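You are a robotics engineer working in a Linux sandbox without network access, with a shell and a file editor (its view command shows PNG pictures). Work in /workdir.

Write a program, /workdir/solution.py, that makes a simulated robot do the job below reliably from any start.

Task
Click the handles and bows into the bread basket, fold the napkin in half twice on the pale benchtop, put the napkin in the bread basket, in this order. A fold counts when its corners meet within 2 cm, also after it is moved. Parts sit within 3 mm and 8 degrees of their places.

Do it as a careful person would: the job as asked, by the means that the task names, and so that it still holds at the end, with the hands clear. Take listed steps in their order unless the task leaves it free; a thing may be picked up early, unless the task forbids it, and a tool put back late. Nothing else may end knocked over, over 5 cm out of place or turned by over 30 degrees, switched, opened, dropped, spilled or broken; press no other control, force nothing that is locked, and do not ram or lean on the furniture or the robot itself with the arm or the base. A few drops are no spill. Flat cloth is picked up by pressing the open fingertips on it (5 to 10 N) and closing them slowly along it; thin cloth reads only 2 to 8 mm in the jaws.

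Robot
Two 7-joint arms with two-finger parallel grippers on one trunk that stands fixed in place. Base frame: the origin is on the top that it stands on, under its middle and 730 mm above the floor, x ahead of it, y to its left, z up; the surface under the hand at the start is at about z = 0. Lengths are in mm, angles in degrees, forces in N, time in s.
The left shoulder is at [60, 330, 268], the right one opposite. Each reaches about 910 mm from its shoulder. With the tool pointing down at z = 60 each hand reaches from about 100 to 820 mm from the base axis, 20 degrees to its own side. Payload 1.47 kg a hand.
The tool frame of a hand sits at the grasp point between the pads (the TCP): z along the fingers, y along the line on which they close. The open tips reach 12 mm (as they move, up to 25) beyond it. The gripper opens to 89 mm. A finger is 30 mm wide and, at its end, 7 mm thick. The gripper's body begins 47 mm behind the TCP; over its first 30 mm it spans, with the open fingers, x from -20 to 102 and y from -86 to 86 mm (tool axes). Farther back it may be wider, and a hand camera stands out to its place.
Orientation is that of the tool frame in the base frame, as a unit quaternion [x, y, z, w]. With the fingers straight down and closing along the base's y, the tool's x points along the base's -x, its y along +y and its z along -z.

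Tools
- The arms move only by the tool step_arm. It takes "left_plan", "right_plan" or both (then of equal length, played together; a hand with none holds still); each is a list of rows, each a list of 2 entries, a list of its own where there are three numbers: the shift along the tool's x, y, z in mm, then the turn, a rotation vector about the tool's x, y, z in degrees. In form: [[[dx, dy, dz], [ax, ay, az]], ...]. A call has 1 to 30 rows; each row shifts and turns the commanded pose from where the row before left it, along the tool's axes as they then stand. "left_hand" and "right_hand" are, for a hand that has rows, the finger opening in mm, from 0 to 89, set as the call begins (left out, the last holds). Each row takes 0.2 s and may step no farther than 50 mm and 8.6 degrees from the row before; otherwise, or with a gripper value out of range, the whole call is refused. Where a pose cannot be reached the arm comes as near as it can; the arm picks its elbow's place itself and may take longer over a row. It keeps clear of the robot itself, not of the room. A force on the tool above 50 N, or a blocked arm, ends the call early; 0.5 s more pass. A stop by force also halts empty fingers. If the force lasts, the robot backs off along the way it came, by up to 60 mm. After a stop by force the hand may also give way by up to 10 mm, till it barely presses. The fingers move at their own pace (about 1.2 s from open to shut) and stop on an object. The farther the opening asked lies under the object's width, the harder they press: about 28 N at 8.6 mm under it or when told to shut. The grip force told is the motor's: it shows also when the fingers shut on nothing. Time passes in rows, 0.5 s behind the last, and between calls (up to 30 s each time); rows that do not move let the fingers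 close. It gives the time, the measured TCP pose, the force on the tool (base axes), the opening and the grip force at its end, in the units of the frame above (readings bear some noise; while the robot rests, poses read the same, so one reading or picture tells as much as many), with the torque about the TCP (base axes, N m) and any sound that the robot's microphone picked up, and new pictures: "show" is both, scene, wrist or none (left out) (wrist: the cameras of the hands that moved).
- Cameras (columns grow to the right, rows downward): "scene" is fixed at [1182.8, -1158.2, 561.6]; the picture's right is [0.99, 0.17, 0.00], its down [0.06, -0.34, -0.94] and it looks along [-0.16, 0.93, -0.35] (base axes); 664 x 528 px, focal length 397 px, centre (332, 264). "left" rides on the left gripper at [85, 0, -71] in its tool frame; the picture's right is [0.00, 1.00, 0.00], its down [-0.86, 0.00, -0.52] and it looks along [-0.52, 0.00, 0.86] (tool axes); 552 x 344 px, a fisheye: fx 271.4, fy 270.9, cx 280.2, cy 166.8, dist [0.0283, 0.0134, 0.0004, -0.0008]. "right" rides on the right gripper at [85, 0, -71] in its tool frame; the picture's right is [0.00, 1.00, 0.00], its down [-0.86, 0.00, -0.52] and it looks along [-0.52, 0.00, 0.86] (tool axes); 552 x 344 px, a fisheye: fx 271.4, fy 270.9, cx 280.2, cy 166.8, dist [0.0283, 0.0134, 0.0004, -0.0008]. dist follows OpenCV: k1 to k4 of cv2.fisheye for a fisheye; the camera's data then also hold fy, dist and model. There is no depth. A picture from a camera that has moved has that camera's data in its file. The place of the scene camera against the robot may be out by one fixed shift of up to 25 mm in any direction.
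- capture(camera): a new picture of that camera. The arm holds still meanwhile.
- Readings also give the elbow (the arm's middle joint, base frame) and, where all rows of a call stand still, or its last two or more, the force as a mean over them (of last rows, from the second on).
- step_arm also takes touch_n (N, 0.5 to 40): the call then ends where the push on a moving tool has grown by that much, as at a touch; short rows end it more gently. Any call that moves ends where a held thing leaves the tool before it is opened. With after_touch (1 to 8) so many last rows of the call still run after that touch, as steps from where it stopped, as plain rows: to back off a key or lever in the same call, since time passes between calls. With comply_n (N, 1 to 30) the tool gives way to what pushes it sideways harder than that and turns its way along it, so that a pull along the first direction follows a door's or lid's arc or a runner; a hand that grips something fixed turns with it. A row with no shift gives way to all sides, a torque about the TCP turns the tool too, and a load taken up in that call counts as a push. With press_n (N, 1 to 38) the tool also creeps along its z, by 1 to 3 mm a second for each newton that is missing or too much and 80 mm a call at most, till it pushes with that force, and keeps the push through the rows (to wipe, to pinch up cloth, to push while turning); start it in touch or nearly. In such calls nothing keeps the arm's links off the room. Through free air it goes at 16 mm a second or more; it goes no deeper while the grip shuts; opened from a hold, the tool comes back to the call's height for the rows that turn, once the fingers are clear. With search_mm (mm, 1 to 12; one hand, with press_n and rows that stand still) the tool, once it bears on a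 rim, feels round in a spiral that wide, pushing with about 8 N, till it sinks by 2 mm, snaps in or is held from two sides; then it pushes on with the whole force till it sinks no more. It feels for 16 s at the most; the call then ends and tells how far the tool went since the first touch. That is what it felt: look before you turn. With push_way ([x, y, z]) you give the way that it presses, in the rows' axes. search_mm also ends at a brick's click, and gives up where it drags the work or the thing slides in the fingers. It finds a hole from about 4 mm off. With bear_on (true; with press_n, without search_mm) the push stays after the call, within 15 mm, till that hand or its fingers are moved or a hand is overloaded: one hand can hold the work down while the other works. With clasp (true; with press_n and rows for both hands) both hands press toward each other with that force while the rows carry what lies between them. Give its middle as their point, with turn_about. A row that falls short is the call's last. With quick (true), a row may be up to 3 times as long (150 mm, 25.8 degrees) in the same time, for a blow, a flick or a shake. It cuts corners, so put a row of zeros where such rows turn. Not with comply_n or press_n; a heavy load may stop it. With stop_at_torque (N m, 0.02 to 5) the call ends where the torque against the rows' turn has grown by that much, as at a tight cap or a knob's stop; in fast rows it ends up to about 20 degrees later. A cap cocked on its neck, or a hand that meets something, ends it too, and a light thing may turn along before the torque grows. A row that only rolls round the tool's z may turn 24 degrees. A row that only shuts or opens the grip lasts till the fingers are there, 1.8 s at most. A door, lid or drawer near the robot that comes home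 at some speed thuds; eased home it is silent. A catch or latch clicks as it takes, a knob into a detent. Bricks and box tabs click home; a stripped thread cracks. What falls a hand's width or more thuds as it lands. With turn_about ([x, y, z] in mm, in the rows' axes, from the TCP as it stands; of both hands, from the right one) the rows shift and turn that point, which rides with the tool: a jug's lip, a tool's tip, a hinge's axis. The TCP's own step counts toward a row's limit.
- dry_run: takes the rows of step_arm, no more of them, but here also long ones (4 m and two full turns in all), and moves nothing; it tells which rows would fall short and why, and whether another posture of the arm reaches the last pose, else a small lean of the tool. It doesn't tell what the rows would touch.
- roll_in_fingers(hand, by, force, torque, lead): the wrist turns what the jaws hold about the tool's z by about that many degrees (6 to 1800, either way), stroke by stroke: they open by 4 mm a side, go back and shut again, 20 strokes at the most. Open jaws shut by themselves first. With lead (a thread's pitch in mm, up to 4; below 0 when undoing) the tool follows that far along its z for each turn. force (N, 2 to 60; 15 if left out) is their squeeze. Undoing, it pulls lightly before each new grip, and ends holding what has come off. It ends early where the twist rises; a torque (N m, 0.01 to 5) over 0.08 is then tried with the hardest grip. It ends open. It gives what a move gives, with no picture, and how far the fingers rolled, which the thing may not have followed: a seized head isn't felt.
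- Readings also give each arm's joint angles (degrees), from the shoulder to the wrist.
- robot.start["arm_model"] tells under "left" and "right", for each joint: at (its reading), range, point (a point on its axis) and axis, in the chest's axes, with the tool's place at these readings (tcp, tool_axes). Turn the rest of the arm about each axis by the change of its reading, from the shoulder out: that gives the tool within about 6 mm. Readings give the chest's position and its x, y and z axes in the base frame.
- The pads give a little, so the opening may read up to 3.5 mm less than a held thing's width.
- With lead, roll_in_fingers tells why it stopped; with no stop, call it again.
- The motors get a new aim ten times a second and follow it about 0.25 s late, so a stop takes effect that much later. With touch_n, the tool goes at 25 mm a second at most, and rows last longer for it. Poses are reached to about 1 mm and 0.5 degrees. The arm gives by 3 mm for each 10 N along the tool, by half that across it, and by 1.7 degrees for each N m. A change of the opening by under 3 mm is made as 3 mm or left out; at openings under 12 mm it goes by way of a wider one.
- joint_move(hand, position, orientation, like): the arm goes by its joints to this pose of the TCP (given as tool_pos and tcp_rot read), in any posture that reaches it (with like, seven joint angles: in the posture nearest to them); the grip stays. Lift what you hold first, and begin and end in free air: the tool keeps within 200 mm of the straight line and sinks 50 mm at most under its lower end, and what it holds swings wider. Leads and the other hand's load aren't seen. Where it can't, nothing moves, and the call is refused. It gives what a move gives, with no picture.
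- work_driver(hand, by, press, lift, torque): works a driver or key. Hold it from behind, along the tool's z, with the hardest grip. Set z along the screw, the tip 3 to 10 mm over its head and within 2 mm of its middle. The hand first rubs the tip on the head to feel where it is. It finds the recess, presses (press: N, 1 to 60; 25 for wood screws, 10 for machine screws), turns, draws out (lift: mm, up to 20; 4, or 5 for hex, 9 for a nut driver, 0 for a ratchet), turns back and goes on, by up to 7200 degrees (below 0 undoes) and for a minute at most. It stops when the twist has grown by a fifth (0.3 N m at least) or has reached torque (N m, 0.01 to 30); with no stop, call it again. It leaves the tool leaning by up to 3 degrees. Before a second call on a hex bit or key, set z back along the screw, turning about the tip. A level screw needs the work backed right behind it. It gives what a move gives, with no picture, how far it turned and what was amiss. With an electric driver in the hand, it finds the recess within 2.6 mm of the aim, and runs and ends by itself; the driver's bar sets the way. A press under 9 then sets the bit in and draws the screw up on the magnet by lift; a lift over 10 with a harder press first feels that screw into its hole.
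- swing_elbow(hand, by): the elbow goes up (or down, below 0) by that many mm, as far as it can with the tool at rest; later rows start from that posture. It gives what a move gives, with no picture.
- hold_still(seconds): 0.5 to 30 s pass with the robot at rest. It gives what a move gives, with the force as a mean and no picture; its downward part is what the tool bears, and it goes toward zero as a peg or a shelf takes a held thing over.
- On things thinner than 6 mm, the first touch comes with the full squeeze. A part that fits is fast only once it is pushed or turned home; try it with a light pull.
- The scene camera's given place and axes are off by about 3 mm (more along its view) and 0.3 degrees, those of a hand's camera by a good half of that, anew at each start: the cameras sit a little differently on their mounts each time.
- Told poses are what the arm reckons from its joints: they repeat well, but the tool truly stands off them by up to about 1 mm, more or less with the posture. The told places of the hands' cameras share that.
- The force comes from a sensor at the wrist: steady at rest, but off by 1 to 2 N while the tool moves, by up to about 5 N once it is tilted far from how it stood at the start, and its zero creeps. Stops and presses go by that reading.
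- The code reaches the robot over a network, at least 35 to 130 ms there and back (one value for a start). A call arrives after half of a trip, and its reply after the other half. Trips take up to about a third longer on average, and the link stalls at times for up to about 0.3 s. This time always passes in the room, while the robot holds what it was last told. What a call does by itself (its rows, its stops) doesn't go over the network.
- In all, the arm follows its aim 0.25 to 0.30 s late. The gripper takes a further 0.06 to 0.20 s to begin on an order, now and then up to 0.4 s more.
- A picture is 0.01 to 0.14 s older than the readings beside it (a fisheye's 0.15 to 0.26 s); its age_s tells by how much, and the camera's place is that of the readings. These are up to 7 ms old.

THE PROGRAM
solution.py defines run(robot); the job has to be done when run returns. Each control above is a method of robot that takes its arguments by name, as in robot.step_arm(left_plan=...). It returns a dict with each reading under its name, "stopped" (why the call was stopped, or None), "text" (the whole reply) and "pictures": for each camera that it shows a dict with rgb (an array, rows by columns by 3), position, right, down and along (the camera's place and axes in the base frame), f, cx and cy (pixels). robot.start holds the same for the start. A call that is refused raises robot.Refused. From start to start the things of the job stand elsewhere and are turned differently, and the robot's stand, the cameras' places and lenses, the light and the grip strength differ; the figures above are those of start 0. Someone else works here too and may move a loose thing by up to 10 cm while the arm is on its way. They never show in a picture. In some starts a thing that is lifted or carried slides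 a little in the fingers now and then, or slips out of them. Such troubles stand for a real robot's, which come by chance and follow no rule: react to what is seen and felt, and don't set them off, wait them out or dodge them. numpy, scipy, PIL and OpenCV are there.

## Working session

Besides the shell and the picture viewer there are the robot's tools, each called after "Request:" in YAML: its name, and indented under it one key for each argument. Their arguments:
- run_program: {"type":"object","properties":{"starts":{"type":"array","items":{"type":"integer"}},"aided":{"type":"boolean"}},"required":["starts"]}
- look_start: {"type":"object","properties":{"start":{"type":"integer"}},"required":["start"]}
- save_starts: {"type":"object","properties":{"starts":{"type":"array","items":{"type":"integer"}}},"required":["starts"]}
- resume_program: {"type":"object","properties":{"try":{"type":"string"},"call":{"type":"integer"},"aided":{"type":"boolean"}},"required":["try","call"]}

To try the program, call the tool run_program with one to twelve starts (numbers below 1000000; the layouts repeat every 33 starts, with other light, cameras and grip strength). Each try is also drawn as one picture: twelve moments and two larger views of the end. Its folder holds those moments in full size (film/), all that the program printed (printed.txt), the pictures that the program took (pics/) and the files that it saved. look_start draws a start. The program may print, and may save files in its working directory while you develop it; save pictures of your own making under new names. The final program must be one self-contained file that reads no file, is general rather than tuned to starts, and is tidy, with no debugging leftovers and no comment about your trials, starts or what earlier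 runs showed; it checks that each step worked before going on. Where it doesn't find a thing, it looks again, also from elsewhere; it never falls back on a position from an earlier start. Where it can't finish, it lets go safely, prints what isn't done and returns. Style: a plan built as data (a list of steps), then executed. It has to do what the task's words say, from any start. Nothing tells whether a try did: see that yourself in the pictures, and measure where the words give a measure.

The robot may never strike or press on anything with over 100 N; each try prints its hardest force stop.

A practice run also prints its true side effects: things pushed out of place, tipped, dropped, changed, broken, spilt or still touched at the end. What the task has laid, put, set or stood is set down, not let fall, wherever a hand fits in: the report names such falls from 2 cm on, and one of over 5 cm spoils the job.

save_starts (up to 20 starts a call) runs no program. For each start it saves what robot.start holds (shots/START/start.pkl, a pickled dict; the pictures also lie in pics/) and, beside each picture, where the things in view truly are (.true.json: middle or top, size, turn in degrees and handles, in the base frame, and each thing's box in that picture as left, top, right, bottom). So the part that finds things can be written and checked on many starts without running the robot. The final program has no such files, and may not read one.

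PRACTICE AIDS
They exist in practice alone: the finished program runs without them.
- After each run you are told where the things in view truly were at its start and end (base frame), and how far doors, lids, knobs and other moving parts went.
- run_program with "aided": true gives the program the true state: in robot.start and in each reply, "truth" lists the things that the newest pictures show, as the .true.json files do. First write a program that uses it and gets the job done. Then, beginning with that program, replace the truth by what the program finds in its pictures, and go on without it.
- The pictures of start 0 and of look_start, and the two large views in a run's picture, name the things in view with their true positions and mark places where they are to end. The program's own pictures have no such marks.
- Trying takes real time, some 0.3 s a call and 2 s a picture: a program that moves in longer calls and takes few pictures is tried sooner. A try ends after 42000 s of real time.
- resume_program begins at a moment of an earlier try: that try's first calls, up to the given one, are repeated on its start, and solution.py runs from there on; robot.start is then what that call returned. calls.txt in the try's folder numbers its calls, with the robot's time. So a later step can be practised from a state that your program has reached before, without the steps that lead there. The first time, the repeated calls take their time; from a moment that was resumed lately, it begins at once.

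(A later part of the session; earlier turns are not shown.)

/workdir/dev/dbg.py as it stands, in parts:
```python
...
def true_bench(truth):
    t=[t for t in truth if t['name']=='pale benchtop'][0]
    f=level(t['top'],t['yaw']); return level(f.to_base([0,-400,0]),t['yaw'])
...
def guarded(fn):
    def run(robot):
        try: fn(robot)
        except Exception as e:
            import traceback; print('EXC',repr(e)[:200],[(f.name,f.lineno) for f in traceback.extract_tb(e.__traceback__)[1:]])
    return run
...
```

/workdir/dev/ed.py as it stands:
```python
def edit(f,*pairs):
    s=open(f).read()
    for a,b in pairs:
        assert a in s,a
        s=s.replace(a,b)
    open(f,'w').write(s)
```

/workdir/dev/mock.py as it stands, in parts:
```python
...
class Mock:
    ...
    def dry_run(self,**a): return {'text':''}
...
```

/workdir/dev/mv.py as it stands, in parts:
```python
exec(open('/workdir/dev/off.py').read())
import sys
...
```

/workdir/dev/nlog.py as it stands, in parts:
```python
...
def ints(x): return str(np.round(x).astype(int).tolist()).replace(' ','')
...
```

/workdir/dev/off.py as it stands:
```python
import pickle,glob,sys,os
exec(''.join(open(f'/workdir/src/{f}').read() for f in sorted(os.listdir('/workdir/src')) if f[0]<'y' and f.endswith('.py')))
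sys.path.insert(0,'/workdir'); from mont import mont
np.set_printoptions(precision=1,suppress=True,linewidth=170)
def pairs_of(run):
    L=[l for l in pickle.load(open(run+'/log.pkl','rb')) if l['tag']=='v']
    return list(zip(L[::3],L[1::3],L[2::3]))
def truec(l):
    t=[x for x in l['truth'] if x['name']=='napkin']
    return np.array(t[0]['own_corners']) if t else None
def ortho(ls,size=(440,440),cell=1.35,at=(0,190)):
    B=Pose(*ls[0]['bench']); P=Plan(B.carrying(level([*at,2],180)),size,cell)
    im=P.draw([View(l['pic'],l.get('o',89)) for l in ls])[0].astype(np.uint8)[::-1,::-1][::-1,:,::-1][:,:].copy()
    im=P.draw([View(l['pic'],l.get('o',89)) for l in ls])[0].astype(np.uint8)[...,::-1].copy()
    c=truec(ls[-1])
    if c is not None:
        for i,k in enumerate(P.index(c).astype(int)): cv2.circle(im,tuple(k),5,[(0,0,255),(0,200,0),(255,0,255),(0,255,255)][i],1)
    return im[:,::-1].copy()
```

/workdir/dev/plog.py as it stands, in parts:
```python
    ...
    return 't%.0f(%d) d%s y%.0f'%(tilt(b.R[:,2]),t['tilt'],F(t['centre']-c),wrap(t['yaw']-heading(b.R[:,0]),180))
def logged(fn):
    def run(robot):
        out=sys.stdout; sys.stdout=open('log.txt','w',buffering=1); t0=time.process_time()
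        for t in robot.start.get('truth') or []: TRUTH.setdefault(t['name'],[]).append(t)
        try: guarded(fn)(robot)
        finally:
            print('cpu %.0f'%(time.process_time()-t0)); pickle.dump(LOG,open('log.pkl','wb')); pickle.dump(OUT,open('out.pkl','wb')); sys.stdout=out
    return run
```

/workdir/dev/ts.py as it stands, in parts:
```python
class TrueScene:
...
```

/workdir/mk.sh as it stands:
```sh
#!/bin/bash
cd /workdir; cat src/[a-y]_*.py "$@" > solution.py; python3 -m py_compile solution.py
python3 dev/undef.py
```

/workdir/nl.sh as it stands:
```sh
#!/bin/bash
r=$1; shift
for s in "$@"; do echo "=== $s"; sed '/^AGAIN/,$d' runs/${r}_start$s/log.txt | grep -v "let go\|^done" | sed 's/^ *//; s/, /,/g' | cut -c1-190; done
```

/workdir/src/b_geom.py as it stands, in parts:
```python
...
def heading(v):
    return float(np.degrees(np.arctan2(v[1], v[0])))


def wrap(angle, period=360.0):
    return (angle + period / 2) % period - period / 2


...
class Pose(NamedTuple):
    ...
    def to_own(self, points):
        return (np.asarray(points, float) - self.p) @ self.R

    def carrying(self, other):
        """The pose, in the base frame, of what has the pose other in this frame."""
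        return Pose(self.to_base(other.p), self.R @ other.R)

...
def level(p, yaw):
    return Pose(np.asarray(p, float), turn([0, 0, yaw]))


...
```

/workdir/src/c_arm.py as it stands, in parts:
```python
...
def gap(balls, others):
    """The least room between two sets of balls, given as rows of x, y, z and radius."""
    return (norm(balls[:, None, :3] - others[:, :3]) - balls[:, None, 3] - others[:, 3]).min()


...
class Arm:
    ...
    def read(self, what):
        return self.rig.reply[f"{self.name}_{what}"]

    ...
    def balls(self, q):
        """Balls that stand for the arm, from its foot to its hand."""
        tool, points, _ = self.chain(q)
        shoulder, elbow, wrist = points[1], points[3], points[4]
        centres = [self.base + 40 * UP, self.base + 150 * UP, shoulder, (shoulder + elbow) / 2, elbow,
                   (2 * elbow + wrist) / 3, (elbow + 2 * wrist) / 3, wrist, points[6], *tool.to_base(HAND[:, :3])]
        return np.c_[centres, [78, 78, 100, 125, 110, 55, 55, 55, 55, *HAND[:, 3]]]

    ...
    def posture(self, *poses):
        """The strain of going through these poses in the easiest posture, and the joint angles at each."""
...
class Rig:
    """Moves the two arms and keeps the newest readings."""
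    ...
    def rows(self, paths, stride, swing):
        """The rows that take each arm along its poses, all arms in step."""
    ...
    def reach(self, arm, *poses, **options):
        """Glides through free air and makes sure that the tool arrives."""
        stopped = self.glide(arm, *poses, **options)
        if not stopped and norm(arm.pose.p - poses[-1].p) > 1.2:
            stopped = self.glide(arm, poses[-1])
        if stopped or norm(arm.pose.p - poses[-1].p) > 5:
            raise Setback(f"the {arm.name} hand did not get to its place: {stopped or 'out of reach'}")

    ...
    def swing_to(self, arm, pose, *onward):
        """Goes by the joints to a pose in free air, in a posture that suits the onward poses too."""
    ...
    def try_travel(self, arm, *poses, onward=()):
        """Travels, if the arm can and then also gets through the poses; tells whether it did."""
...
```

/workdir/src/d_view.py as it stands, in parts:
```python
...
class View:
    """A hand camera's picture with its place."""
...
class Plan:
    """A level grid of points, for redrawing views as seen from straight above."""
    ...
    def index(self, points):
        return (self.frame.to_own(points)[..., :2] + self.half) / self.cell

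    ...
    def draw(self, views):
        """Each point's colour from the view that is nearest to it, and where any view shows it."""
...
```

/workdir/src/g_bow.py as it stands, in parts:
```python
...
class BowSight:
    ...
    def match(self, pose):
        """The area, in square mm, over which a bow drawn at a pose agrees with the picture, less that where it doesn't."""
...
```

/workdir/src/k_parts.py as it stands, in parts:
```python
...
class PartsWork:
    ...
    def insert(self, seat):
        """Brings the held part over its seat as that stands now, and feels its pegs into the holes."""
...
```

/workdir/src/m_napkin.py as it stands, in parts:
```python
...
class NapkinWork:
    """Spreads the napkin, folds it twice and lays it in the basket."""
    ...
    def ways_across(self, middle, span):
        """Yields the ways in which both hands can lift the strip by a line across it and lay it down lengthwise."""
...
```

```bash
cd /workdir && ./nl.sh 116 117 118 119 129
```

```text
=== 117
both [[506,462,0],[-154,462,0]]
NAP t90 n15 [[-59,269,1],[-45,324,1],[83,540,1],[-31,405,9]] d[57,306,139,251,83,177] area 0.27 rect [104,294]
seen [('c2:3',0.983),('c0:3',0.879)]
draw out
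pinch 32 [('l','c1:36','[-15,303]',2.1)]
NAP t122 n18 [[90,15,1],[92,57,15],[116,303,1],[50,136,1]] d[44,289,127,248,91,180] area 0.24 rect [102,265]
seen [('c2:0',0.98),('c3:5',0.934),('c2:103',0.921)]
pinch 32 [('r','c2:30','[96,281]',0.0)]
pinch 40 [('r','c2:30','[96,281]',4.4)]
pair span 233 [-180,-180] [2.1,3.9]
hung span 314 [0.7,3.9] t166
NAP t179 n21 [[-64,28,1],[-123,34,32],[-166,305,2],[-176,136,1]] d[67,295,156,276,119,169] area 0.28 rect [140,240]
seen [('c0:23',0.917)]
pinch 32 [('l','c0:21','[-63,49]',3.2)]
pair span 249 [180,-180] [2.8,3.9]
hung span 303 [2.8,3.9] t214
NAP t226 n24 [[182,277,7],[8,76,4],[-160,326,2],[0,199,2]] d[266,346,198,301,123,204] area 0.55 rect [301,242]
seen [('c1:4',0.978)]
pinch 32 [('r','c1:26','[2,101]',2.1)]
pair span 238 [90,180] [2.8,2.1]
hung span 266 [2.8,2.1] t258
NAP t269 n27 [[152,277,12],[-144,281,13],[-33,55,1],[9,236,1]] d[296,289,149,252,160,186] area 0.51 rect [293,227]
seen [('c2:2',0.983),('c0:136',0.91)]
pinch 32 [('l','c2:29','[-20,81]',2.1)]
pair span 227 [180,-180] [2.1,2.1]
hung span 251 [2.1,2.1] t299
NAP t311 n30 [[-139,64,1],[-101,265,21],[145,280,23],[110,30,1]] d[206,357,251,246,316,253] area 0.79 rect [276,284]
seen [('c0:24',0.945)]
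NAP t340 n36 [[-139,64,1],[-90,264,20],[142,281,8],[110,30,1]] d[207,355,251,233,308,253] area 0.79 rect [276,287]
seen [('c3:2',0.978),('c0:30',0.952)]
pinch 32 [('l','c3:30','[95,57]',2.1)]
pinch 32 [('r','c0:26','[-144,89]',2.1)]
pair span 242 [0,0] [2.1,2.1]
hung span 254 [2.1,2.1] t386
NAP t399 n39 [[-116,286,17],[-127,44,16],[133,30,3],[142,289,5]] d[242,357,258,261,364,259] area 0.81 rect [300,287]
seen [('c2:2',0.973)]
pinch 32 [('l','c2:28','[121,56]',2.1)]
pair span 333 [0,0] [2.1,2.1]
hung span 345 [2.1,2.1] t427
NAP t438 n42 [[-121,303,17],[16,109,1],[190,284,95],[48,187,1]] d[238,321,206,264,84,196] area 0.56 rect [337,229]
seen [('c1:4',0.971)]
pinch 32 [('r','c1:26','[11,135]',2.1)]
pair span 225 [0,0] [2.1,2.1]
hung span 286 [2.1,2.1] t468
NAP t481 n45 [[-164,35,1],[-154,285,12],[154,288,9],[144,29,1]] d[250,406,308,308,393,259] area 0.89 rect [330,285]
seen [('c3:3',0.98)]
pinch 32 [('l','c3:31','[129,57]',2.1)]
pair span 352 [0,0] [2.1,2.1]
hung span 344 [2.1,2.1] t509
setback (spread the napkin): the napkin would not open out
NAP t543 n54 [[20,107,1],[-150,299,11],[77,164,1],[199,289,58]] d[257,81,262,264,352,184] area 0.51 rect [279,270]
seen [('c0:3',0.972),('c1:27',0.954)]
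draw out
pinch 32 [('l','c0:29','[12,135]',2.1)]
NAP t570 n57 [[122,34,13],[-72,107,9],[75,145,1],[191,301,48]] d[207,121,278,152,329,200] area 0.53 rect [257,254]
seen [('c1:27',0.954),('c1:143',0.916)]
pinch 32 [('r','c1:22','[-75,129]',2.1)]
pair span 218 [90,-180] [2.1,2.1]
hung span 244 [2.1,2.1] t599
NAP t612 n60 [[156,271,3],[-99,279,19],[-91,54,1],[170,64,2]] d[256,329,207,226,345,261] area 0.79 rect [297,261]
seen [('c3:3',0.973),('c2:26',0.967),('c0:52',0.942)]
pinch 32 [('l','c3:32','[142,79]',2.1)]
pair span 329 [0,-180] [2.1,2.1]
hung span 346 [2.1,2.1] t642
NAP t656 n63 [[73,155,2],[-136,349,1],[32,129,1],[190,295,94]] d[285,49,204,277,343,247] area 0.40 rect [324,186]
seen [('c2:4',0.95),('c1:11',0.851)]
pinch 32 [('r','c2:28','[28,157]',2.1)]
pair span 197 [0,0] [2.1,2.1]
hung span 253 [2.1,2.1] t691
NAP t702 n66 [[128,44,1],[-113,43,27],[-140,284,13],[140,294,7]] d[242,360,250,243,357,280] area 0.82 rect [288,279]
seen []
pinch 32 [('l','c0:46','[107,85]',1.6)]
pair span 303 [90,0] [1.2,2.1]
setback (spread the napkin): the napkin has left the fingers
NAP t757 n69 [[-85,162,6],[-205,54,27],[-175,266,13],[-143,122,5]] d[163,138,70,215,95,148] area 0.35 rect [154,280]
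seen [('c2:30',0.912)]
draw out
pinch 32 [('r','c3:70','[-115,58]',1.6)]
NAP t792 n72 [[-78,157,4],[-215,47,27],[-165,256,12],[-147,121,4]] d[177,132,78,215,103,136] area 0.32 rect [162,263]
seen [('c2:39',0.959)]
NAP t810 n75 [[-78,158,3],[-217,46,27],[-165,257,12],[-147,121,4]] d[180,132,78,218,105,137] area 0.34 rect [162,265]
seen [('c1:20',0.908)]
EXC TimeUp() [('run',2317),('execute',2104),('spread',1913),('g',2260),('hang',1886),('g',2260),('take_pair',1874),('pinch',1740),('g',2260),('gather',1733),('play',384),('c',2292)]
cpu 79
=== 118
both [[105,463,0],[-555,462,0]]
NAP t79 n12 [[-49,140,1],[-45,232,1],[-4,443,1],[-103,286,1]] d[92,306,156,215,79,186] area 0.29 rect [110,299]
seen [('c2:1',0.986),('c0:3',0.906),('c3:2',0.863)]
pinch 32 [('r','c3:28','[-83,305]',1.9)]
pinch 32 [('l','c0:31','[-33,167]',2.4)]
pair span 147 [-180,-90] [2.4,1.9]
hung span 228 [2.4,1.9] t127
NAP t139 n15 [[146,281,20],[158,174,3],[-88,40,1],[-87,295,3]] d[109,336,234,280,274,255] area 0.74 rect [298,288]
seen [('c2:1',0.983),('c3:78',0.907)]
pinch 32 [('l','c2:29','[-71,63]',1.9)]
pair span 225 [-180,-90] [2.4,1.9]
hung span 263 [1.9,1.9] t172
NAP t186 n18 [[-78,134,1],[95,51,1],[157,283,38],[-82,299,6]] d[192,280,165,243,306,242] area 0.59 rect [267,251]
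seen [('c1:10',0.961),('c3:44',0.914)]
pinch 32 [('r','c0:30','[-50,146]',0.0)]
pinch 40 [('r','c0:30','[-50,146]',2.9)]
pair span 232 [180,90] [1.9,2.9]
hung span 280 [1.9,3.1] t236
NAP t248 n21 [[-152,306,1],[-56,148,1],[88,270,1],[-26,155,1]] d[185,243,197,188,31,161] area 0.32 rect [217,201]
seen [('c3:4',0.961),('c1:4',0.952)]
pinch 32 [('l','c3:29','[-25,184]',2.9)]
pair span 148 [-180,90] [2.9,2.9]
hung span 163 [2.9,2.9] t280
NAP t293 n24 [[-96,285,1],[87,268,14],[26,126,1],[106,284,29]] d[184,200,204,154,29,178] area 0.22 rect [146,231]
seen [('c2:20',0.901)]
NAP t313 n27 [[-95,285,1],[89,258,3],[26,126,1],[113,271,3]] d[186,200,209,145,27,168] area 0.24 rect [204,192]
seen [('c2:20',0.901),('c3:16',0.881)]
draw out
pinch 32 [('r','c2:13','[16,134]',8.8)]
setback (spread the napkin): the napkin is nowhere to be seen
NAP t360 n36 [[-105,250,1],[6,100,3],[-137,28,1],[32,96,3]] d[187,224,206,160,26,182] area 0.24 rect [171,241]
seen []
pinch 32 [('l','c2:42','[-115,63]',1.9)]
pinch 32 [('r','c0:28','[-77,246]',3.1)]
pair span 187 [180,90] [1.9,2.9]
hung span 247 [1.9,3.1] t415
NAP t426 n39 [[-123,265,1],[48,328,17],[143,250,1],[33,306,1]] d[183,266,161,125,31,124] area 0.21 rect [292,94]
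seen [('c0:4',0.889)]
NAP t445 n42 [[-123,265,1],[50,329,16],[147,253,1],[33,306,1]] d[185,270,161,125,32,126] area 0.19 rect [276,99]
seen []
draw out
pinch 32 [('r','c0:24','[-102,275]',1.6)]
NAP t472 n45 [[-140,44,1],[-42,195,28],[69,241,1],[-68,198,11]] d[182,287,170,123,31,144] area 0.17 rect [98,256]
seen [('c2:12',0.916),('c2:45',0.885),('c0:56',0.87),('c3:15',0.839)]
pinch 32 [('l','c2:20','[52,231]',1.2)]
pinch 40 [('l','c2:20','[52,231]',2.9)]
pair span 247 [0,90] [2.9,1.6]
hung span 293 [2.4,1.6] t518
NAP t529 n48 [[-162,280,1],[17,326,7],[159,298,5],[26,318,6]] d[185,321,192,145,12,135] area 0.20 rect [307,100]
seen [('c0:79',0.835)]
pinch 32 [('r','c1:22','[-2,314]',1.9)]
pair span 161 [0,0] [2.4,1.9]
hung span 154 [2.4,1.9] t560
NAP t579 n53 [[-135,74,11],[-44,294,12],[83,303,3],[-62,309,2]] d[238,316,246,128,25,145] area 0.23 rect [286,142]
seen [('c0:25',0.9)]
pinch 32 [('l','c0:34','[-115,101]',1.9)]
pair span 191 [180,90] [1.9,1.9]
hung span 206 [1.9,1.9] t610
NAP t621 n56 [[135,282,73],[-108,301,4],[-106,66,11],[-120,253,7]] d[253,329,265,235,50,188] area 0.35 rect [343,166]
seen [('c2:3',0.969),('c2:43',0.909),('c1:5',0.866)]
pinch 32 [('r','c2:27','[-125,85]',2.4)]
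pair span 308 [180,-180] [1.9,2.4]
hung span 346 [1.9,2.4] t658
NAP t670 n59 [[189,274,52],[50,177,1],[-182,274,17],[71,136,3]] d[176,373,187,252,46,289] area 0.41 rect [363,172]
seen [('c3:0',0.974)]
pinch 32 [('l','c1:21','[68,166]',2.4)]
pair span 260 [-180,-180] [2.4,2.4]
!! step_arm 696.6 stopped in row 9 (left hand): the held thing left the tool; the commanded pose is now the measured one
setback (spread the napkin): the napkin has left the fingers
!! step_arm 700.1 stopped in row 15 (left hand): the force on the tool passed its limit at 86 N (the readings are from after the stop); the commanded pose is now the me
NAP t720 n62 [[-28,87,1],[-114,87,15],[-179,233,7],[-113,135,18]] d[87,210,99,160,48,119] area 0.23 rect [171,166]
seen [('c0:1',0.964),('c2:19',0.907),('c3:89',0.848)]
pinch 32 [('l','c0:28','[-51,103]',3.1)]
pinch 32 [('r','c2:27','[-154,242]',2.4)]
pair span 173 [180,180] [3.1,2.4]
hung span 344 [3.1,2.4] t773
NAP t786 n65 [[92,374,4],[-3,161,5],[-164,275,26],[4,196,2]] d[232,275,198,198,36,187] area 0.29 rect [202,188]
seen [('c1:3',0.945)]
pinch 32 [('l','c3:10','[-3,189]',1.9)]
pair span 187 [-180,-180] [1.9,2.4]
EXC TimeUp() [('run',2317),('execute',2104),('spread',1911),('g',2260),('hang',1888),('carry',1752),('glide_all',390),('play',384),('c',2292)]
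cpu 74
=== 119
lead [[405,461,0],[-255,462,0]]
NAP t86 n15 [[-98,152,1],[-56,219,1],[109,412,1],[-63,338,1]] d[79,332,189,254,119,187] area 0.31 rect [117,312]
seen [('c3:4',0.985),('c0:1',0.947)]
pinch 32 [('l','c3:26','[-38,344]',2.0)]
pinch 32 [('r','c0:29','[-72,165]',2.0)]
pair span 182 [90,0] [2.0,2.0]
hung span 260 [2.0,2.0] t139
NAP t150 n18 [[-142,293,12],[-112,20,1],[197,45,1],[162,304,1]] d[275,420,304,310,395,261] area 0.92 rect [328,285]
seen [('c2:2',0.989)]
pinch 32 [('l','c2:32','[169,58]',2.4)]
pair span 369 [0,0] [2.4,2.0]
hung span 344 [2.4,2.0] t184
NAP t196 n21 [[-182,315,1],[34,125,1],[194,294,94],[31,135,1]] d[288,388,279,251,10,247] area 0.44 rect [388,187]
seen [('c1:4',0.975),('c0:2',0.952)]
pinch 32 [('r','c3:17','[23,149]',2.4)]
pair span 208 [0,0] [2.4,2.4]
hung span 258 [2.4,2.4] t231
NAP t243 n24 [[-142,35,1],[-124,271,14],[137,338,25],[-108,273,12]] d[237,413,241,270,16,254] area 0.39 rect [140,360]
seen []
pinch 32 [('l','c0:52','[-112,78]',2.0)]
pair span 204 [90,90] [2.4,2.4]
hung span 205 [1.5,2.4] t280
NAP t293 n27 [[139,231,16],[-70,284,13],[-164,141,1],[-68,307,21]] d[215,317,220,172,24,193] area 0.33 rect [287,174]
seen [('c2:37',0.935)]
pinch 32 [('r','c2:26','[-138,141]',2.9)]
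pair span 286 [90,180] [1.5,2.9]
hung span 342 [1.5,2.9] t326
NAP t336 n30 [[122,239,31],[0,134,11],[-195,298,1],[22,206,24]] d[162,324,106,255,76,237] area 0.30 rect [259,161]
seen [('c1:1',0.957)]
pinch 32 [('l','c1:29','[5,162]',2.0)]
pair span 210 [180,-180] [2.0,2.9]
!! step_arm 357.1 stopped in row 8 (right hand): the held thing left the tool; the commanded pose is now the measured one
setback (spread the napkin): the napkin has left the fingers
NAP t380 n33 [[189,183,7],[133,238,42],[58,206,3],[94,60,23]] d[85,133,156,90,183,152] area 0.27 rect [144,220]
seen []
draw out
pinch 32 [('r','c2:33','[74,177]',2.4)]
NAP t416 n36 [[40,135,4],[-21,224,34],[-160,85,20],[21,-8,0]] d[112,207,144,197,238,205] area 0.34 rect [199,226]
seen [('c3:84',0.856)]
pinch 32 [('l','c1:42','[-17,182]',1.5)]
pair span 168 [180,90] [1.5,2.4]
hung span 175 [1.5,2.0] t447
NAP t460 n39 [[203,73,2],[103,327,1],[-53,318,1],[-99,24,4]] d[272,354,306,156,364,297] area 0.58 rect [281,207]
seen [('c3:4',0.963)]
pinch 32 [('r','c3:33','[-72,43]',2.0)]
pair span 296 [90,-180] [1.5,2.0]
hung span 345 [1.5,2.0] t494
NAP t506 n42 [[9,109,1],[189,278,26],[33,179,1],[-182,298,16]] d[249,74,269,187,372,246] area 0.52 rect [292,232]
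seen [('c0:1',0.977)]
pinch 32 [('l','c0:29','[12,137]',2.0)]
pair span 230 [180,-180] [2.0,2.0]
hung span 253 [2.0,2.0] t537
NAP t550 n45 [[146,279,24],[122,25,1],[-116,79,3],[-123,363,34]] d[257,331,282,245,419,286] area 0.78 rect [293,312]
seen [('c1:1',0.976),('c2:31',0.958)]
pinch 32 [('r','c1:30','[101,46]',2.4)]
pair span 243 [90,180] [2.0,2.4]
hung span 261 [2.0,2.4] t583
NAP t596 n48 [[108,274,13],[-141,285,12],[-102,37,1],[173,126,1]] d[249,316,161,251,352,288] area 0.79 rect [297,261]
seen [('c2:3',0.97),('c0:54',0.914)]
pinch 32 [('l','c2:27','[-82,56]',2.0)]
pair span 230 [0,-90] [2.0,2.4]
hung span 260 [2.0,2.4] t628
NAP t638 n51 [[-186,71,1],[-99,278,14],[151,279,15],[112,36,12]] d[225,396,300,250,322,247] area 0.84 rect [306,275]
seen [('c0:1',0.968),('c3:10',0.95)]
draw out
pinch 32 [('l','c3:20','[105,54]',2.4)]
NAP t675 n54 [[-162,45,1],[-62,267,7],[172,269,9],[139,45,25]] d[243,402,302,234,300,227] area 0.87 rect [327,273]
seen [('c0:1',0.973),('c2:18',0.971)]
pinch 32 [('r','c0:28','[-144,68]',2.0)]
pair span 274 [0,180] [2.4,2.0]
hung span 284 [2.4,2.0] t703
NAP t718 n57 [[-150,288,13],[-156,35,4],[154,27,1],[143,293,16]] d[253,401,293,310,395,267] area 0.91 rect [321,277]
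seen [('c1:6',0.981),('c3:20',0.909)]
pinch 32 [('l','c1:24','[-134,45]',2.0)]
pair span 236 [0,-90] [2.0,2.0]
hung span 264 [2.0,2.0] t748
NAP t759 n60 [[-100,278,16],[151,281,13],[127,28,7],[-170,68,9]] d[251,338,221,255,385,300] area 0.87 rect [309,282]
seen [('c2:5',0.984),('c3:15',0.944),('c0:45',0.903)]
pinch 32 [('l','c2:25','[116,50]',2.0)]
pinch 32 [('r','c3:17','[-163,84]',2.4)]
pair span 280 [0,180] [2.0,2.0]
hung span 288 [2.0,2.0] t812
setback (spread the napkin): the napkin would not open out
EXC TimeUp() [('run',2317),('execute',2104),('spread',1900),('g',2260),('look',1716),('look',511),('travel',474),('park',469),('swing_to',426),('swing',437),('c',2292)]
cpu 66
=== 129
lead [[545,413,0],[-115,413,0]]
NAP t92 n15 [[-3,248,1],[8,319,1],[138,518,1],[-14,386,1]] d[72,305,138,238,71,201] area 0.28 rect [107,296]
seen [('c2:1',0.989),('c0:2',0.897),('c3:4',0.886),('c0:68',0.847)]
draw out
pinch 32 [('l','c0:54','[48,266]',2.1)]
NAP t119 n18 [[88,10,13],[85,90,1],[135,346,1],[35,162,1]] d[81,339,161,261,88,209] area 0.21 rect [106,242]
seen [('c2:1',0.985),('c3:2',0.971),('c2:64',0.907)]
NAP t143 n21 [[93,8,1],[84,90,1],[135,346,1],[35,162,1]] d[82,341,165,261,87,209] area 0.30 rect [109,323]
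seen [('c2:1',0.987),('c3:1',0.973),('c0:1',0.939),('c0:72',0.937)]
pinch 32 [('l','c2:29','[115,325]',0.0)]
pinch 40 [('l','c2:29','[115,325]',2.7)]
pinch 32 [('r','c0:50','[132,40]',2.7)]
pair span 286 [0,0] [2.7,2.7]
hung span 332 [2.7,2.7] t205
NAP t215 n24 [[-188,293,1],[-28,207,2],[171,282,3],[85,244,1]] d[182,359,277,213,119,94] area 0.35 rect [327,144]
seen [('c1:28',0.901),('c2:3',0.885),('c3:26',0.878)]
NAP t241 n30 [[-186,282,1],[-28,207,2],[171,282,3],[85,244,1]] d[175,357,274,213,119,94] area 0.38 rect [341,151]
seen [('c1:28',0.91),('c0:13',0.899)]
draw out
pinch 32 [('l','c1:4','[-32,209]',2.1)]
NAP t269 n33 [[-121,115,1],[114,43,9],[180,272,4],[94,241,1]] d[246,339,249,238,199,91] area 0.51 rect [229,285]
seen [('c0:4',0.926),('c3:74',0.869)]
pinch 32 [('r','c0:33','[-93,134]',2.1)]
pair span 229 [90,180] [2.1,2.1]
hung span 255 [2.1,2.1] t301
NAP t313 n36 [[-151,278,8],[135,277,1],[179,119,39],[-80,43,1]] d[286,368,246,168,318,273] area 0.79 rect [326,253]
seen [('c3:1',0.98)]
pinch 32 [('l','c3:30','[-63,67]',2.1)]
pair span 220 [180,-90] [2.1,2.1]
hung span 259 [2.1,2.1] t343
NAP t357 n39 [[-91,290,5],[-117,115,17],[101,29,3],[145,278,28]] d[177,324,237,235,309,254] area 0.79 rect [287,282]
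seen [('c1:48',0.925)]
pinch 32 [('r','c1:22','[-112,94]',2.1)]
pair span 305 [180,0] [2.1,2.1]
hung span 344 [2.1,2.1] t391
NAP t402 n42 [[26,163,7],[-198,273,20],[-29,196,8],[-10,262,2]] d[250,64,105,186,189,69] area 0.33 rect [223,165]
seen [('c0:1',0.98),('c1:51',0.881)]
NAP t426 n45 [[26,163,7],[-219,291,25],[-30,196,8],[-10,262,2]] d[277,65,105,212,212,69] area 0.40 rect [280,173]
seen [('c0:2',0.964)]
draw out
pinch 32 [('l','c0:28','[13,188]',2.1)]
setback (spread the napkin): the napkin would not open out
NAP t470 n48 [[122,5,1],[-108,157,23],[74,45,8],[106,104,2]] d[277,63,100,214,221,67] area 0.39 rect [295,162]
seen [('c0:2',0.953),('c1:38',0.902)]
pinch 32 [('r','c1:18','[-98,142]',0.0)]
pinch 40 [('r','c1:18','[-98,142]',1.3)]
pinch 32 [('l','c0:28','[117,33]',2.1)]
pair span 241 [0,0] [2.1,1.3]
!! step_arm 525.3 stopped in row 12 (right hand): the held thing left the tool; the commanded pose is now the measured one
setback (spread the napkin): the napkin has left the fingers
NAP t562 n54 [[178,275,11],[158,113,23],[-6,135,1],[170,126,18]] d[164,231,149,167,18,177] area 0.29 rect [158,230]
seen [('c2:1',0.973)]
draw out
pinch 32 [('l','c1:65','[100,84]',2.3)]
NAP t595 n57 [[113,281,1],[179,81,28],[9,67,1],[180,114,15]] d[212,238,180,173,35,178] area 0.30 rect [160,249]
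seen [('c2:2',0.976),('c0:47',0.94),('c0:9',0.894)]
pinch 32 [('r','c0:30','[90,263]',2.7)]
pair span 215 [90,180] [2.3,2.7]
hung span 251 [1.7,2.7] t629
NAP t643 n60 [[-153,284,28],[121,314,16],[179,150,32],[-101,103,1]] d[276,358,190,175,307,286] area 0.66 rect [310,212]
seen [('c3:4',0.953)]
setback (spread the napkin): the napkin is nowhere to be seen
setback (spread the napkin): the napkin is nowhere to be seen
setback (spread the napkin): the napkin is nowhere to be seen
setback (spread the napkin): the napkin is nowhere to be seen
setback (spread the napkin): the napkin is nowhere to be seen
setback (spread the napkin): the napkin is nowhere to be seen
setback (spread the napkin): the napkin is nowhere to be seen
setback (spread the napkin): the napkin is nowhere to be seen
setback (spread the napkin): the napkin is nowhere to be seen
setback (spread the napkin): the napkin is nowhere to be seen
cpu 131
```

```bash
cd /workdir && cat > dev/nv.py <<'EOF'
exec(open('/workdir/dev/off.py').read())
import re,functools
@functools.cache
def logof(run,s): return pickle.load(open(f'/workdir/runs/{run}_start{s}/log.pkl','rb'))
def states(run,s):
    out=[]
    for l in open(f'/workdir/runs/{run}_start{s}/log.txt'):
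        if l.startswith('AGAIN'): break
        m=re.match(r'\s*NAP t(\d+) n(\d+) .* area ([\d.]+)',l)
        if m: out.append((int(m[1]),int(m[2]),float(m[3])))
    return out
def entries(run,s,n):
    L=logof(run,s); ls=[L[n-1]]
    for l in L[n-2::-1][:2]:
        if l['arm']==ls[0]['arm'] and np.abs(l['tool'][1]-ls[0]['tool'][1]).max()<0.03 and ls[0]['t']-l['t']<5: ls.insert(0,l)
        else: break
    return ls
def views_of(ls): return [View(l['pic'],l['o'],Pose(*l['mount'])) for l in ls]
def picture(ls,size=(440,400),cell=1.4,at=(0,180),text='',marks=()):
    B=Pose(*ls[0]['bench']); P=Plan(B.carrying(level([*at,2],0)),size,cell)
    im=P.draw(views_of(ls))[0].astype(np.uint8)[...,::-1].copy(); c=truec(ls[-1])
    if c is not None:
        for i,k in enumerate(P.index(c).astype(int)): cv2.circle(im,tuple(map(int,k)),5,[(0,0,255),(0,200,0),(255,0,255),(0,255,255)][i],1)
    for p in marks: cv2.drawMarker(im,tuple(map(int,P.index(p))),(0,0,0),cv2.MARKER_TILTED_CROSS,8,1)
    im=im[::-1].copy(); cv2.putText(im,text,(3,13),0,0.45,(0,0,255),1); return im
def sheet(ims,cols,name):
    ims=ims+[np.zeros_like(ims[0])]*(-len(ims)%cols)
    cv2.imwrite(f'/workdir/v/{name}.png',np.vstack([np.hstack(ims[i:i+cols]) for i in range(0,len(ims),cols)]))
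EOF
python3 - <<'EOF'
exec(open('/workdir/dev/nv.py').read())
sel=[(149,157),(142,152),(101,180),(104,255),(104,298),(99,187),(99,232),(103,179),(103,414),(103,460),(106,248),(113,276),(117,311),(117,340),(118,139),(119,150),(129,313),(129,357),(142,226),(104,587)]
ims=[]
for s,t in sel:
    n=[x for x in states(116,s) if x[0]==t][0]; ims.append(picture(entries(116,s,n[1]),text=f'{s} t{t} a{n[2]}'))
sheet(ims,5,'s1')
EOF
```

```text
(no output)
```

View /workdir/v/s1.png

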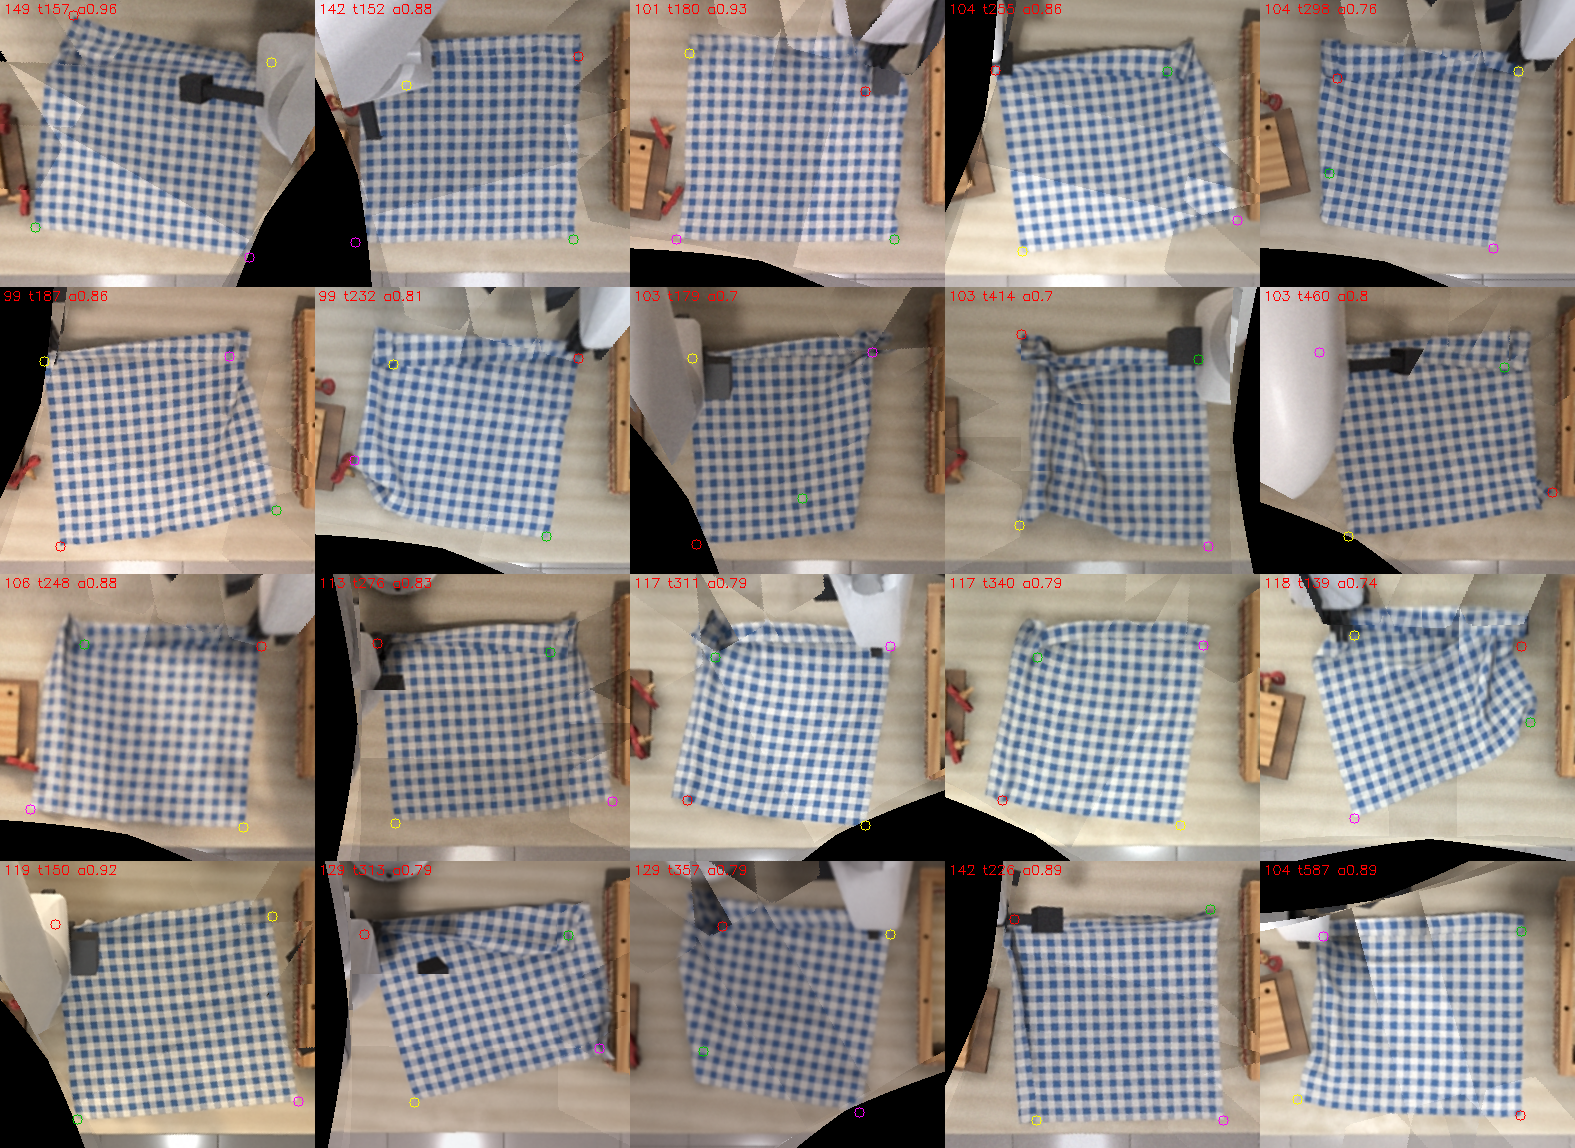

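```bash
cd /workdir && tail -n 32 runs/116_start129/calls.txt | tr '\n' ';'; echo; grep -c . runs/116_start129/calls.txt; grep -n "NAP t643" -A3 runs/116_start129/log.txt | cut -c1-150; awk '$2>762 && $2<823' runs/116_start103/calls.txt | tr '\n' ';'; echo; awk '$2>418 && $2<478' runs/116_start113/calls.txt | tr '\n' ';'; ls runs/116_start129 runs/116_start129/film | head -30
```

```text
318 593.6 s capture;319 595.1 s step_arm;320 595.1 s capture;321 600.9 s joint_move;322 600.9 s dry_run;323 602.5 s step_arm;324 603.4 s step_arm;325 605.7 s step_arm;326 607.1 s step_arm;327 612.9 s step_arm;328 613.9 s step_arm;329 619.2 s step_arm;330 621.0 s step_arm;331 627.7 s step_arm;332 629.3 s step_arm;333 631.1 s step_arm;334 632.7 s step_arm;335 634.4 s step_arm;336 636.7 s joint_move;337 638.3 s step_arm;338 638.3 s capture;339 640.0 s step_arm;340 640.0 s capture;341 642.2 s step_arm;342 643.3 s step_arm;343 643.3 s capture;344 647.7 s step_arm;345 649.4 s step_arm;346 651.5 s step_arm;347 652.7 s joint_move;348 654.6 s joint_move;349 656.1 s joint_move;
349
72:  NAP t643 n60 [[-153,284,28],[121,314,16],[179,150,32],[-101,103,1]] d[276,358,190,175,307,286] area 0.66 rect [310,212]
73-   seen [('c3:4', 0.953)]
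74-   let go [('r', 2.7, 30)]
75-setback (spread the napkin): the napkin is nowhere to be seen
403 762.9 s step_arm;404 763.9 s step_arm;405 764.0 s capture;406 767.6 s joint_move;407 770.1 s joint_move;408 770.2 s dry_run;409 771.5 s step_arm;410 772.5 s step_arm;411 776.3 s joint_move;412 776.4 s dry_run;413 780.2 s joint_move;414 782.0 s joint_move;415 782.1 s dry_run;416 783.4 s step_arm;417 784.4 s step_arm;418 788.0 s joint_move;419 788.1 s dry_run;420 791.6 s joint_move;421 792.6 s joint_move;422 792.7 s dry_run;423 793.9 s step_arm;424 797.6 s joint_move;425 797.7 s dry_run;426 801.0 s joint_move;427 802.0 s joint_move;428 802.1 s dry_run;429 803.4 s step_arm;430 804.4 s step_arm;431 808.4 s joint_move;432 808.5 s dry_run;433 812.4 s joint_move;434 815.2 s joint_move;435 816.3 s step_arm;436 816.4 s capture;437 817.8 s step_arm;438 817.9 s capture;439 819.4 s step_arm;440 819.5 s capture;441 822.5 s joint_move;
220 418.9 s step_arm;221 419.1 s capture;222 424.8 s joint_move;223 427.2 s joint_move;224 427.3 s dry_run;225 428.6 s step_arm;226 432.7 s joint_move;227 432.9 s dry_run;228 436.7 s joint_move;229 437.7 s joint_move;230 437.8 s dry_run;231 439.1 s step_arm;232 443.0 s joint_move;233 443.1 s dry_run;234 448.2 s joint_move;235 449.2 s joint_move;236 449.3 s dry_run;237 450.6 s step_arm;238 454.2 s joint_move;239 454.3 s dry_run;240 459.4 s joint_move;241 460.4 s joint_move;242 460.5 s dry_run;243 461.8 s step_arm;244 465.6 s joint_move;245 465.7 s dry_run;246 468.6 s joint_move;247 471.6 s joint_move;248 472.7 s step_arm;249 472.8 s capture;250 474.3 s step_arm;251 474.4 s capture;252 476.0 s step_arm;253 476.1 s capture;runs/116_start129:
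calls.txt
film
film.png
log.pkl
log.txt
out.pkl
pics
printed.txt
solution.py

runs/116_start129/film:
00_0s.png
01_28s.png
02_58s.png
03_98s.png
04_124s.png
05_160s.png
06_204s.png
07_253s.png
08_319s.png
09_432s.png
10_538s.png
11_656s.png
```

View /workdir/runs/116_start129/film.png

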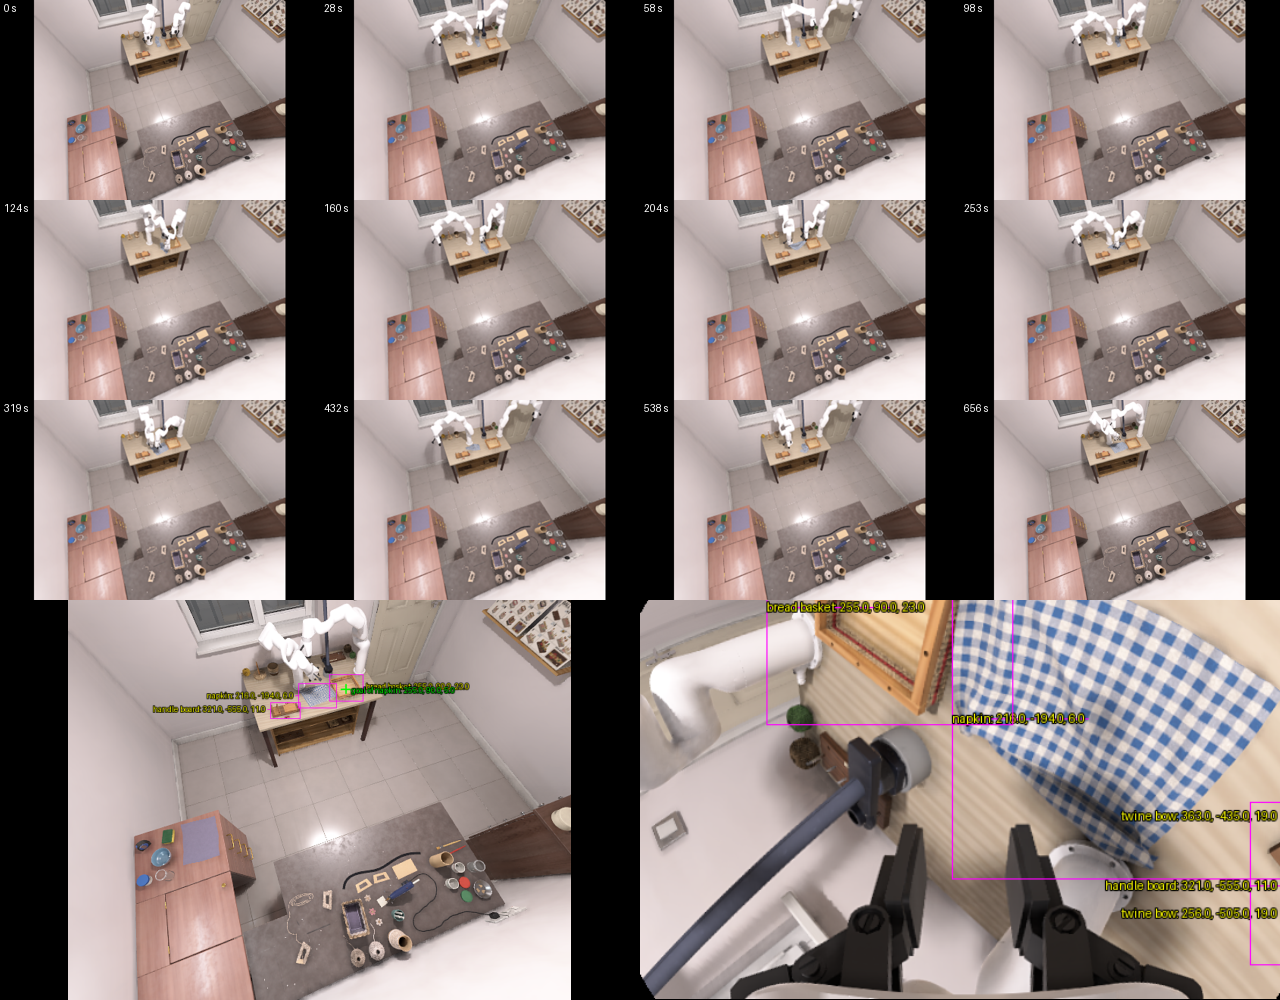

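```bash
cd /workdir && python3 - <<'EOF'
exec(open('dev/ed.py').read())
edit('dev/plog.py',("        try: guarded(fn)(robot)\n","        try: guarded(fn)(Recorder(robot))\n"),
("pickle.dump(OUT,open('out.pkl','wb'));","pickle.dump(OUT,open('out.pkl','wb')); pickle.dump((robot.start,CALLS),open('calls.pkl','wb'));"),
("def logged(fn):","""CALLS=[]
class Recorder:
    def __init__(self,robot): self.robot,self.start,self.Refused=robot,robot.start,robot.Refused
    def __getattr__(self,name):
        def f(**a):
            try: r=getattr(self.robot,name)(**a)
            except self.Refused as e: CALLS.append((name,a,str(e))); raise
            CALLS.append((name,a,r)); return r
        return f
def logged(fn):"""))
EOF
cat > dev/k1.py <<'EOF'
@logged
def run(robot):
    rig=Rig(robot); T=robot.start['truth']; rig.bench=B=true_bench(T); sc=TrueScene(rig,T); N=NapkinWork(sc)
    for place,yaw in (([8,118,0],0),([8,118,0],30),([8,118,0],-30),([8,170,0],0)):
        middle=B.carrying(level(place,yaw)); done={}
        for c,(paths,line) in N.ways_across(middle,137):
            first,second=sorted(paths,key=lambda arm:middle.to_own(paths[arm][2].p)[1])
            if done.get(first.name,0)>=4 or c>25: continue
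            tag=f'{place[1]} y{yaw} c{c:.1f} front={first.name[0]} line{ints(B.to_own(line.p)[:2])}{wrap(heading(line.R[:,0])-sc.yaw):.0f}'
            try:
                if first.name not in done:
                    ok=rig.try_travel(first,paths[first][0],onward=paths[first]); rig.reach(first,paths[first][0]); rig.swing_to(second,*paths[second])
                done[first.name]=done.get(first.name,0)+1
                plans=rig.rows(paths,4000,360); text=robot.dry_run(**{f"{arm.name}_plan":rows for arm,rows in plans.items()})['text']
                gs=[round(gap(*[a.balls(q) for a,q in zip(rig.arms,qs)])) for qs in zip(*[a.posture(*paths[a])[1] for a in rig.arms])]
                print(tag,gs,text.replace('\n',' ')[:330] if 'fall short' in text else 'OK')
            except Setback as e: print(tag,'SETBACK',e); done[first.name]=9
EOF
./mk.sh dev/dbg.py dev/plog.py dev/ts.py dev/nlog.py dev/k1.py
```

```text
UNDEFINED N_ check 2316
UNDEFINED N_ check 2316
checked
```

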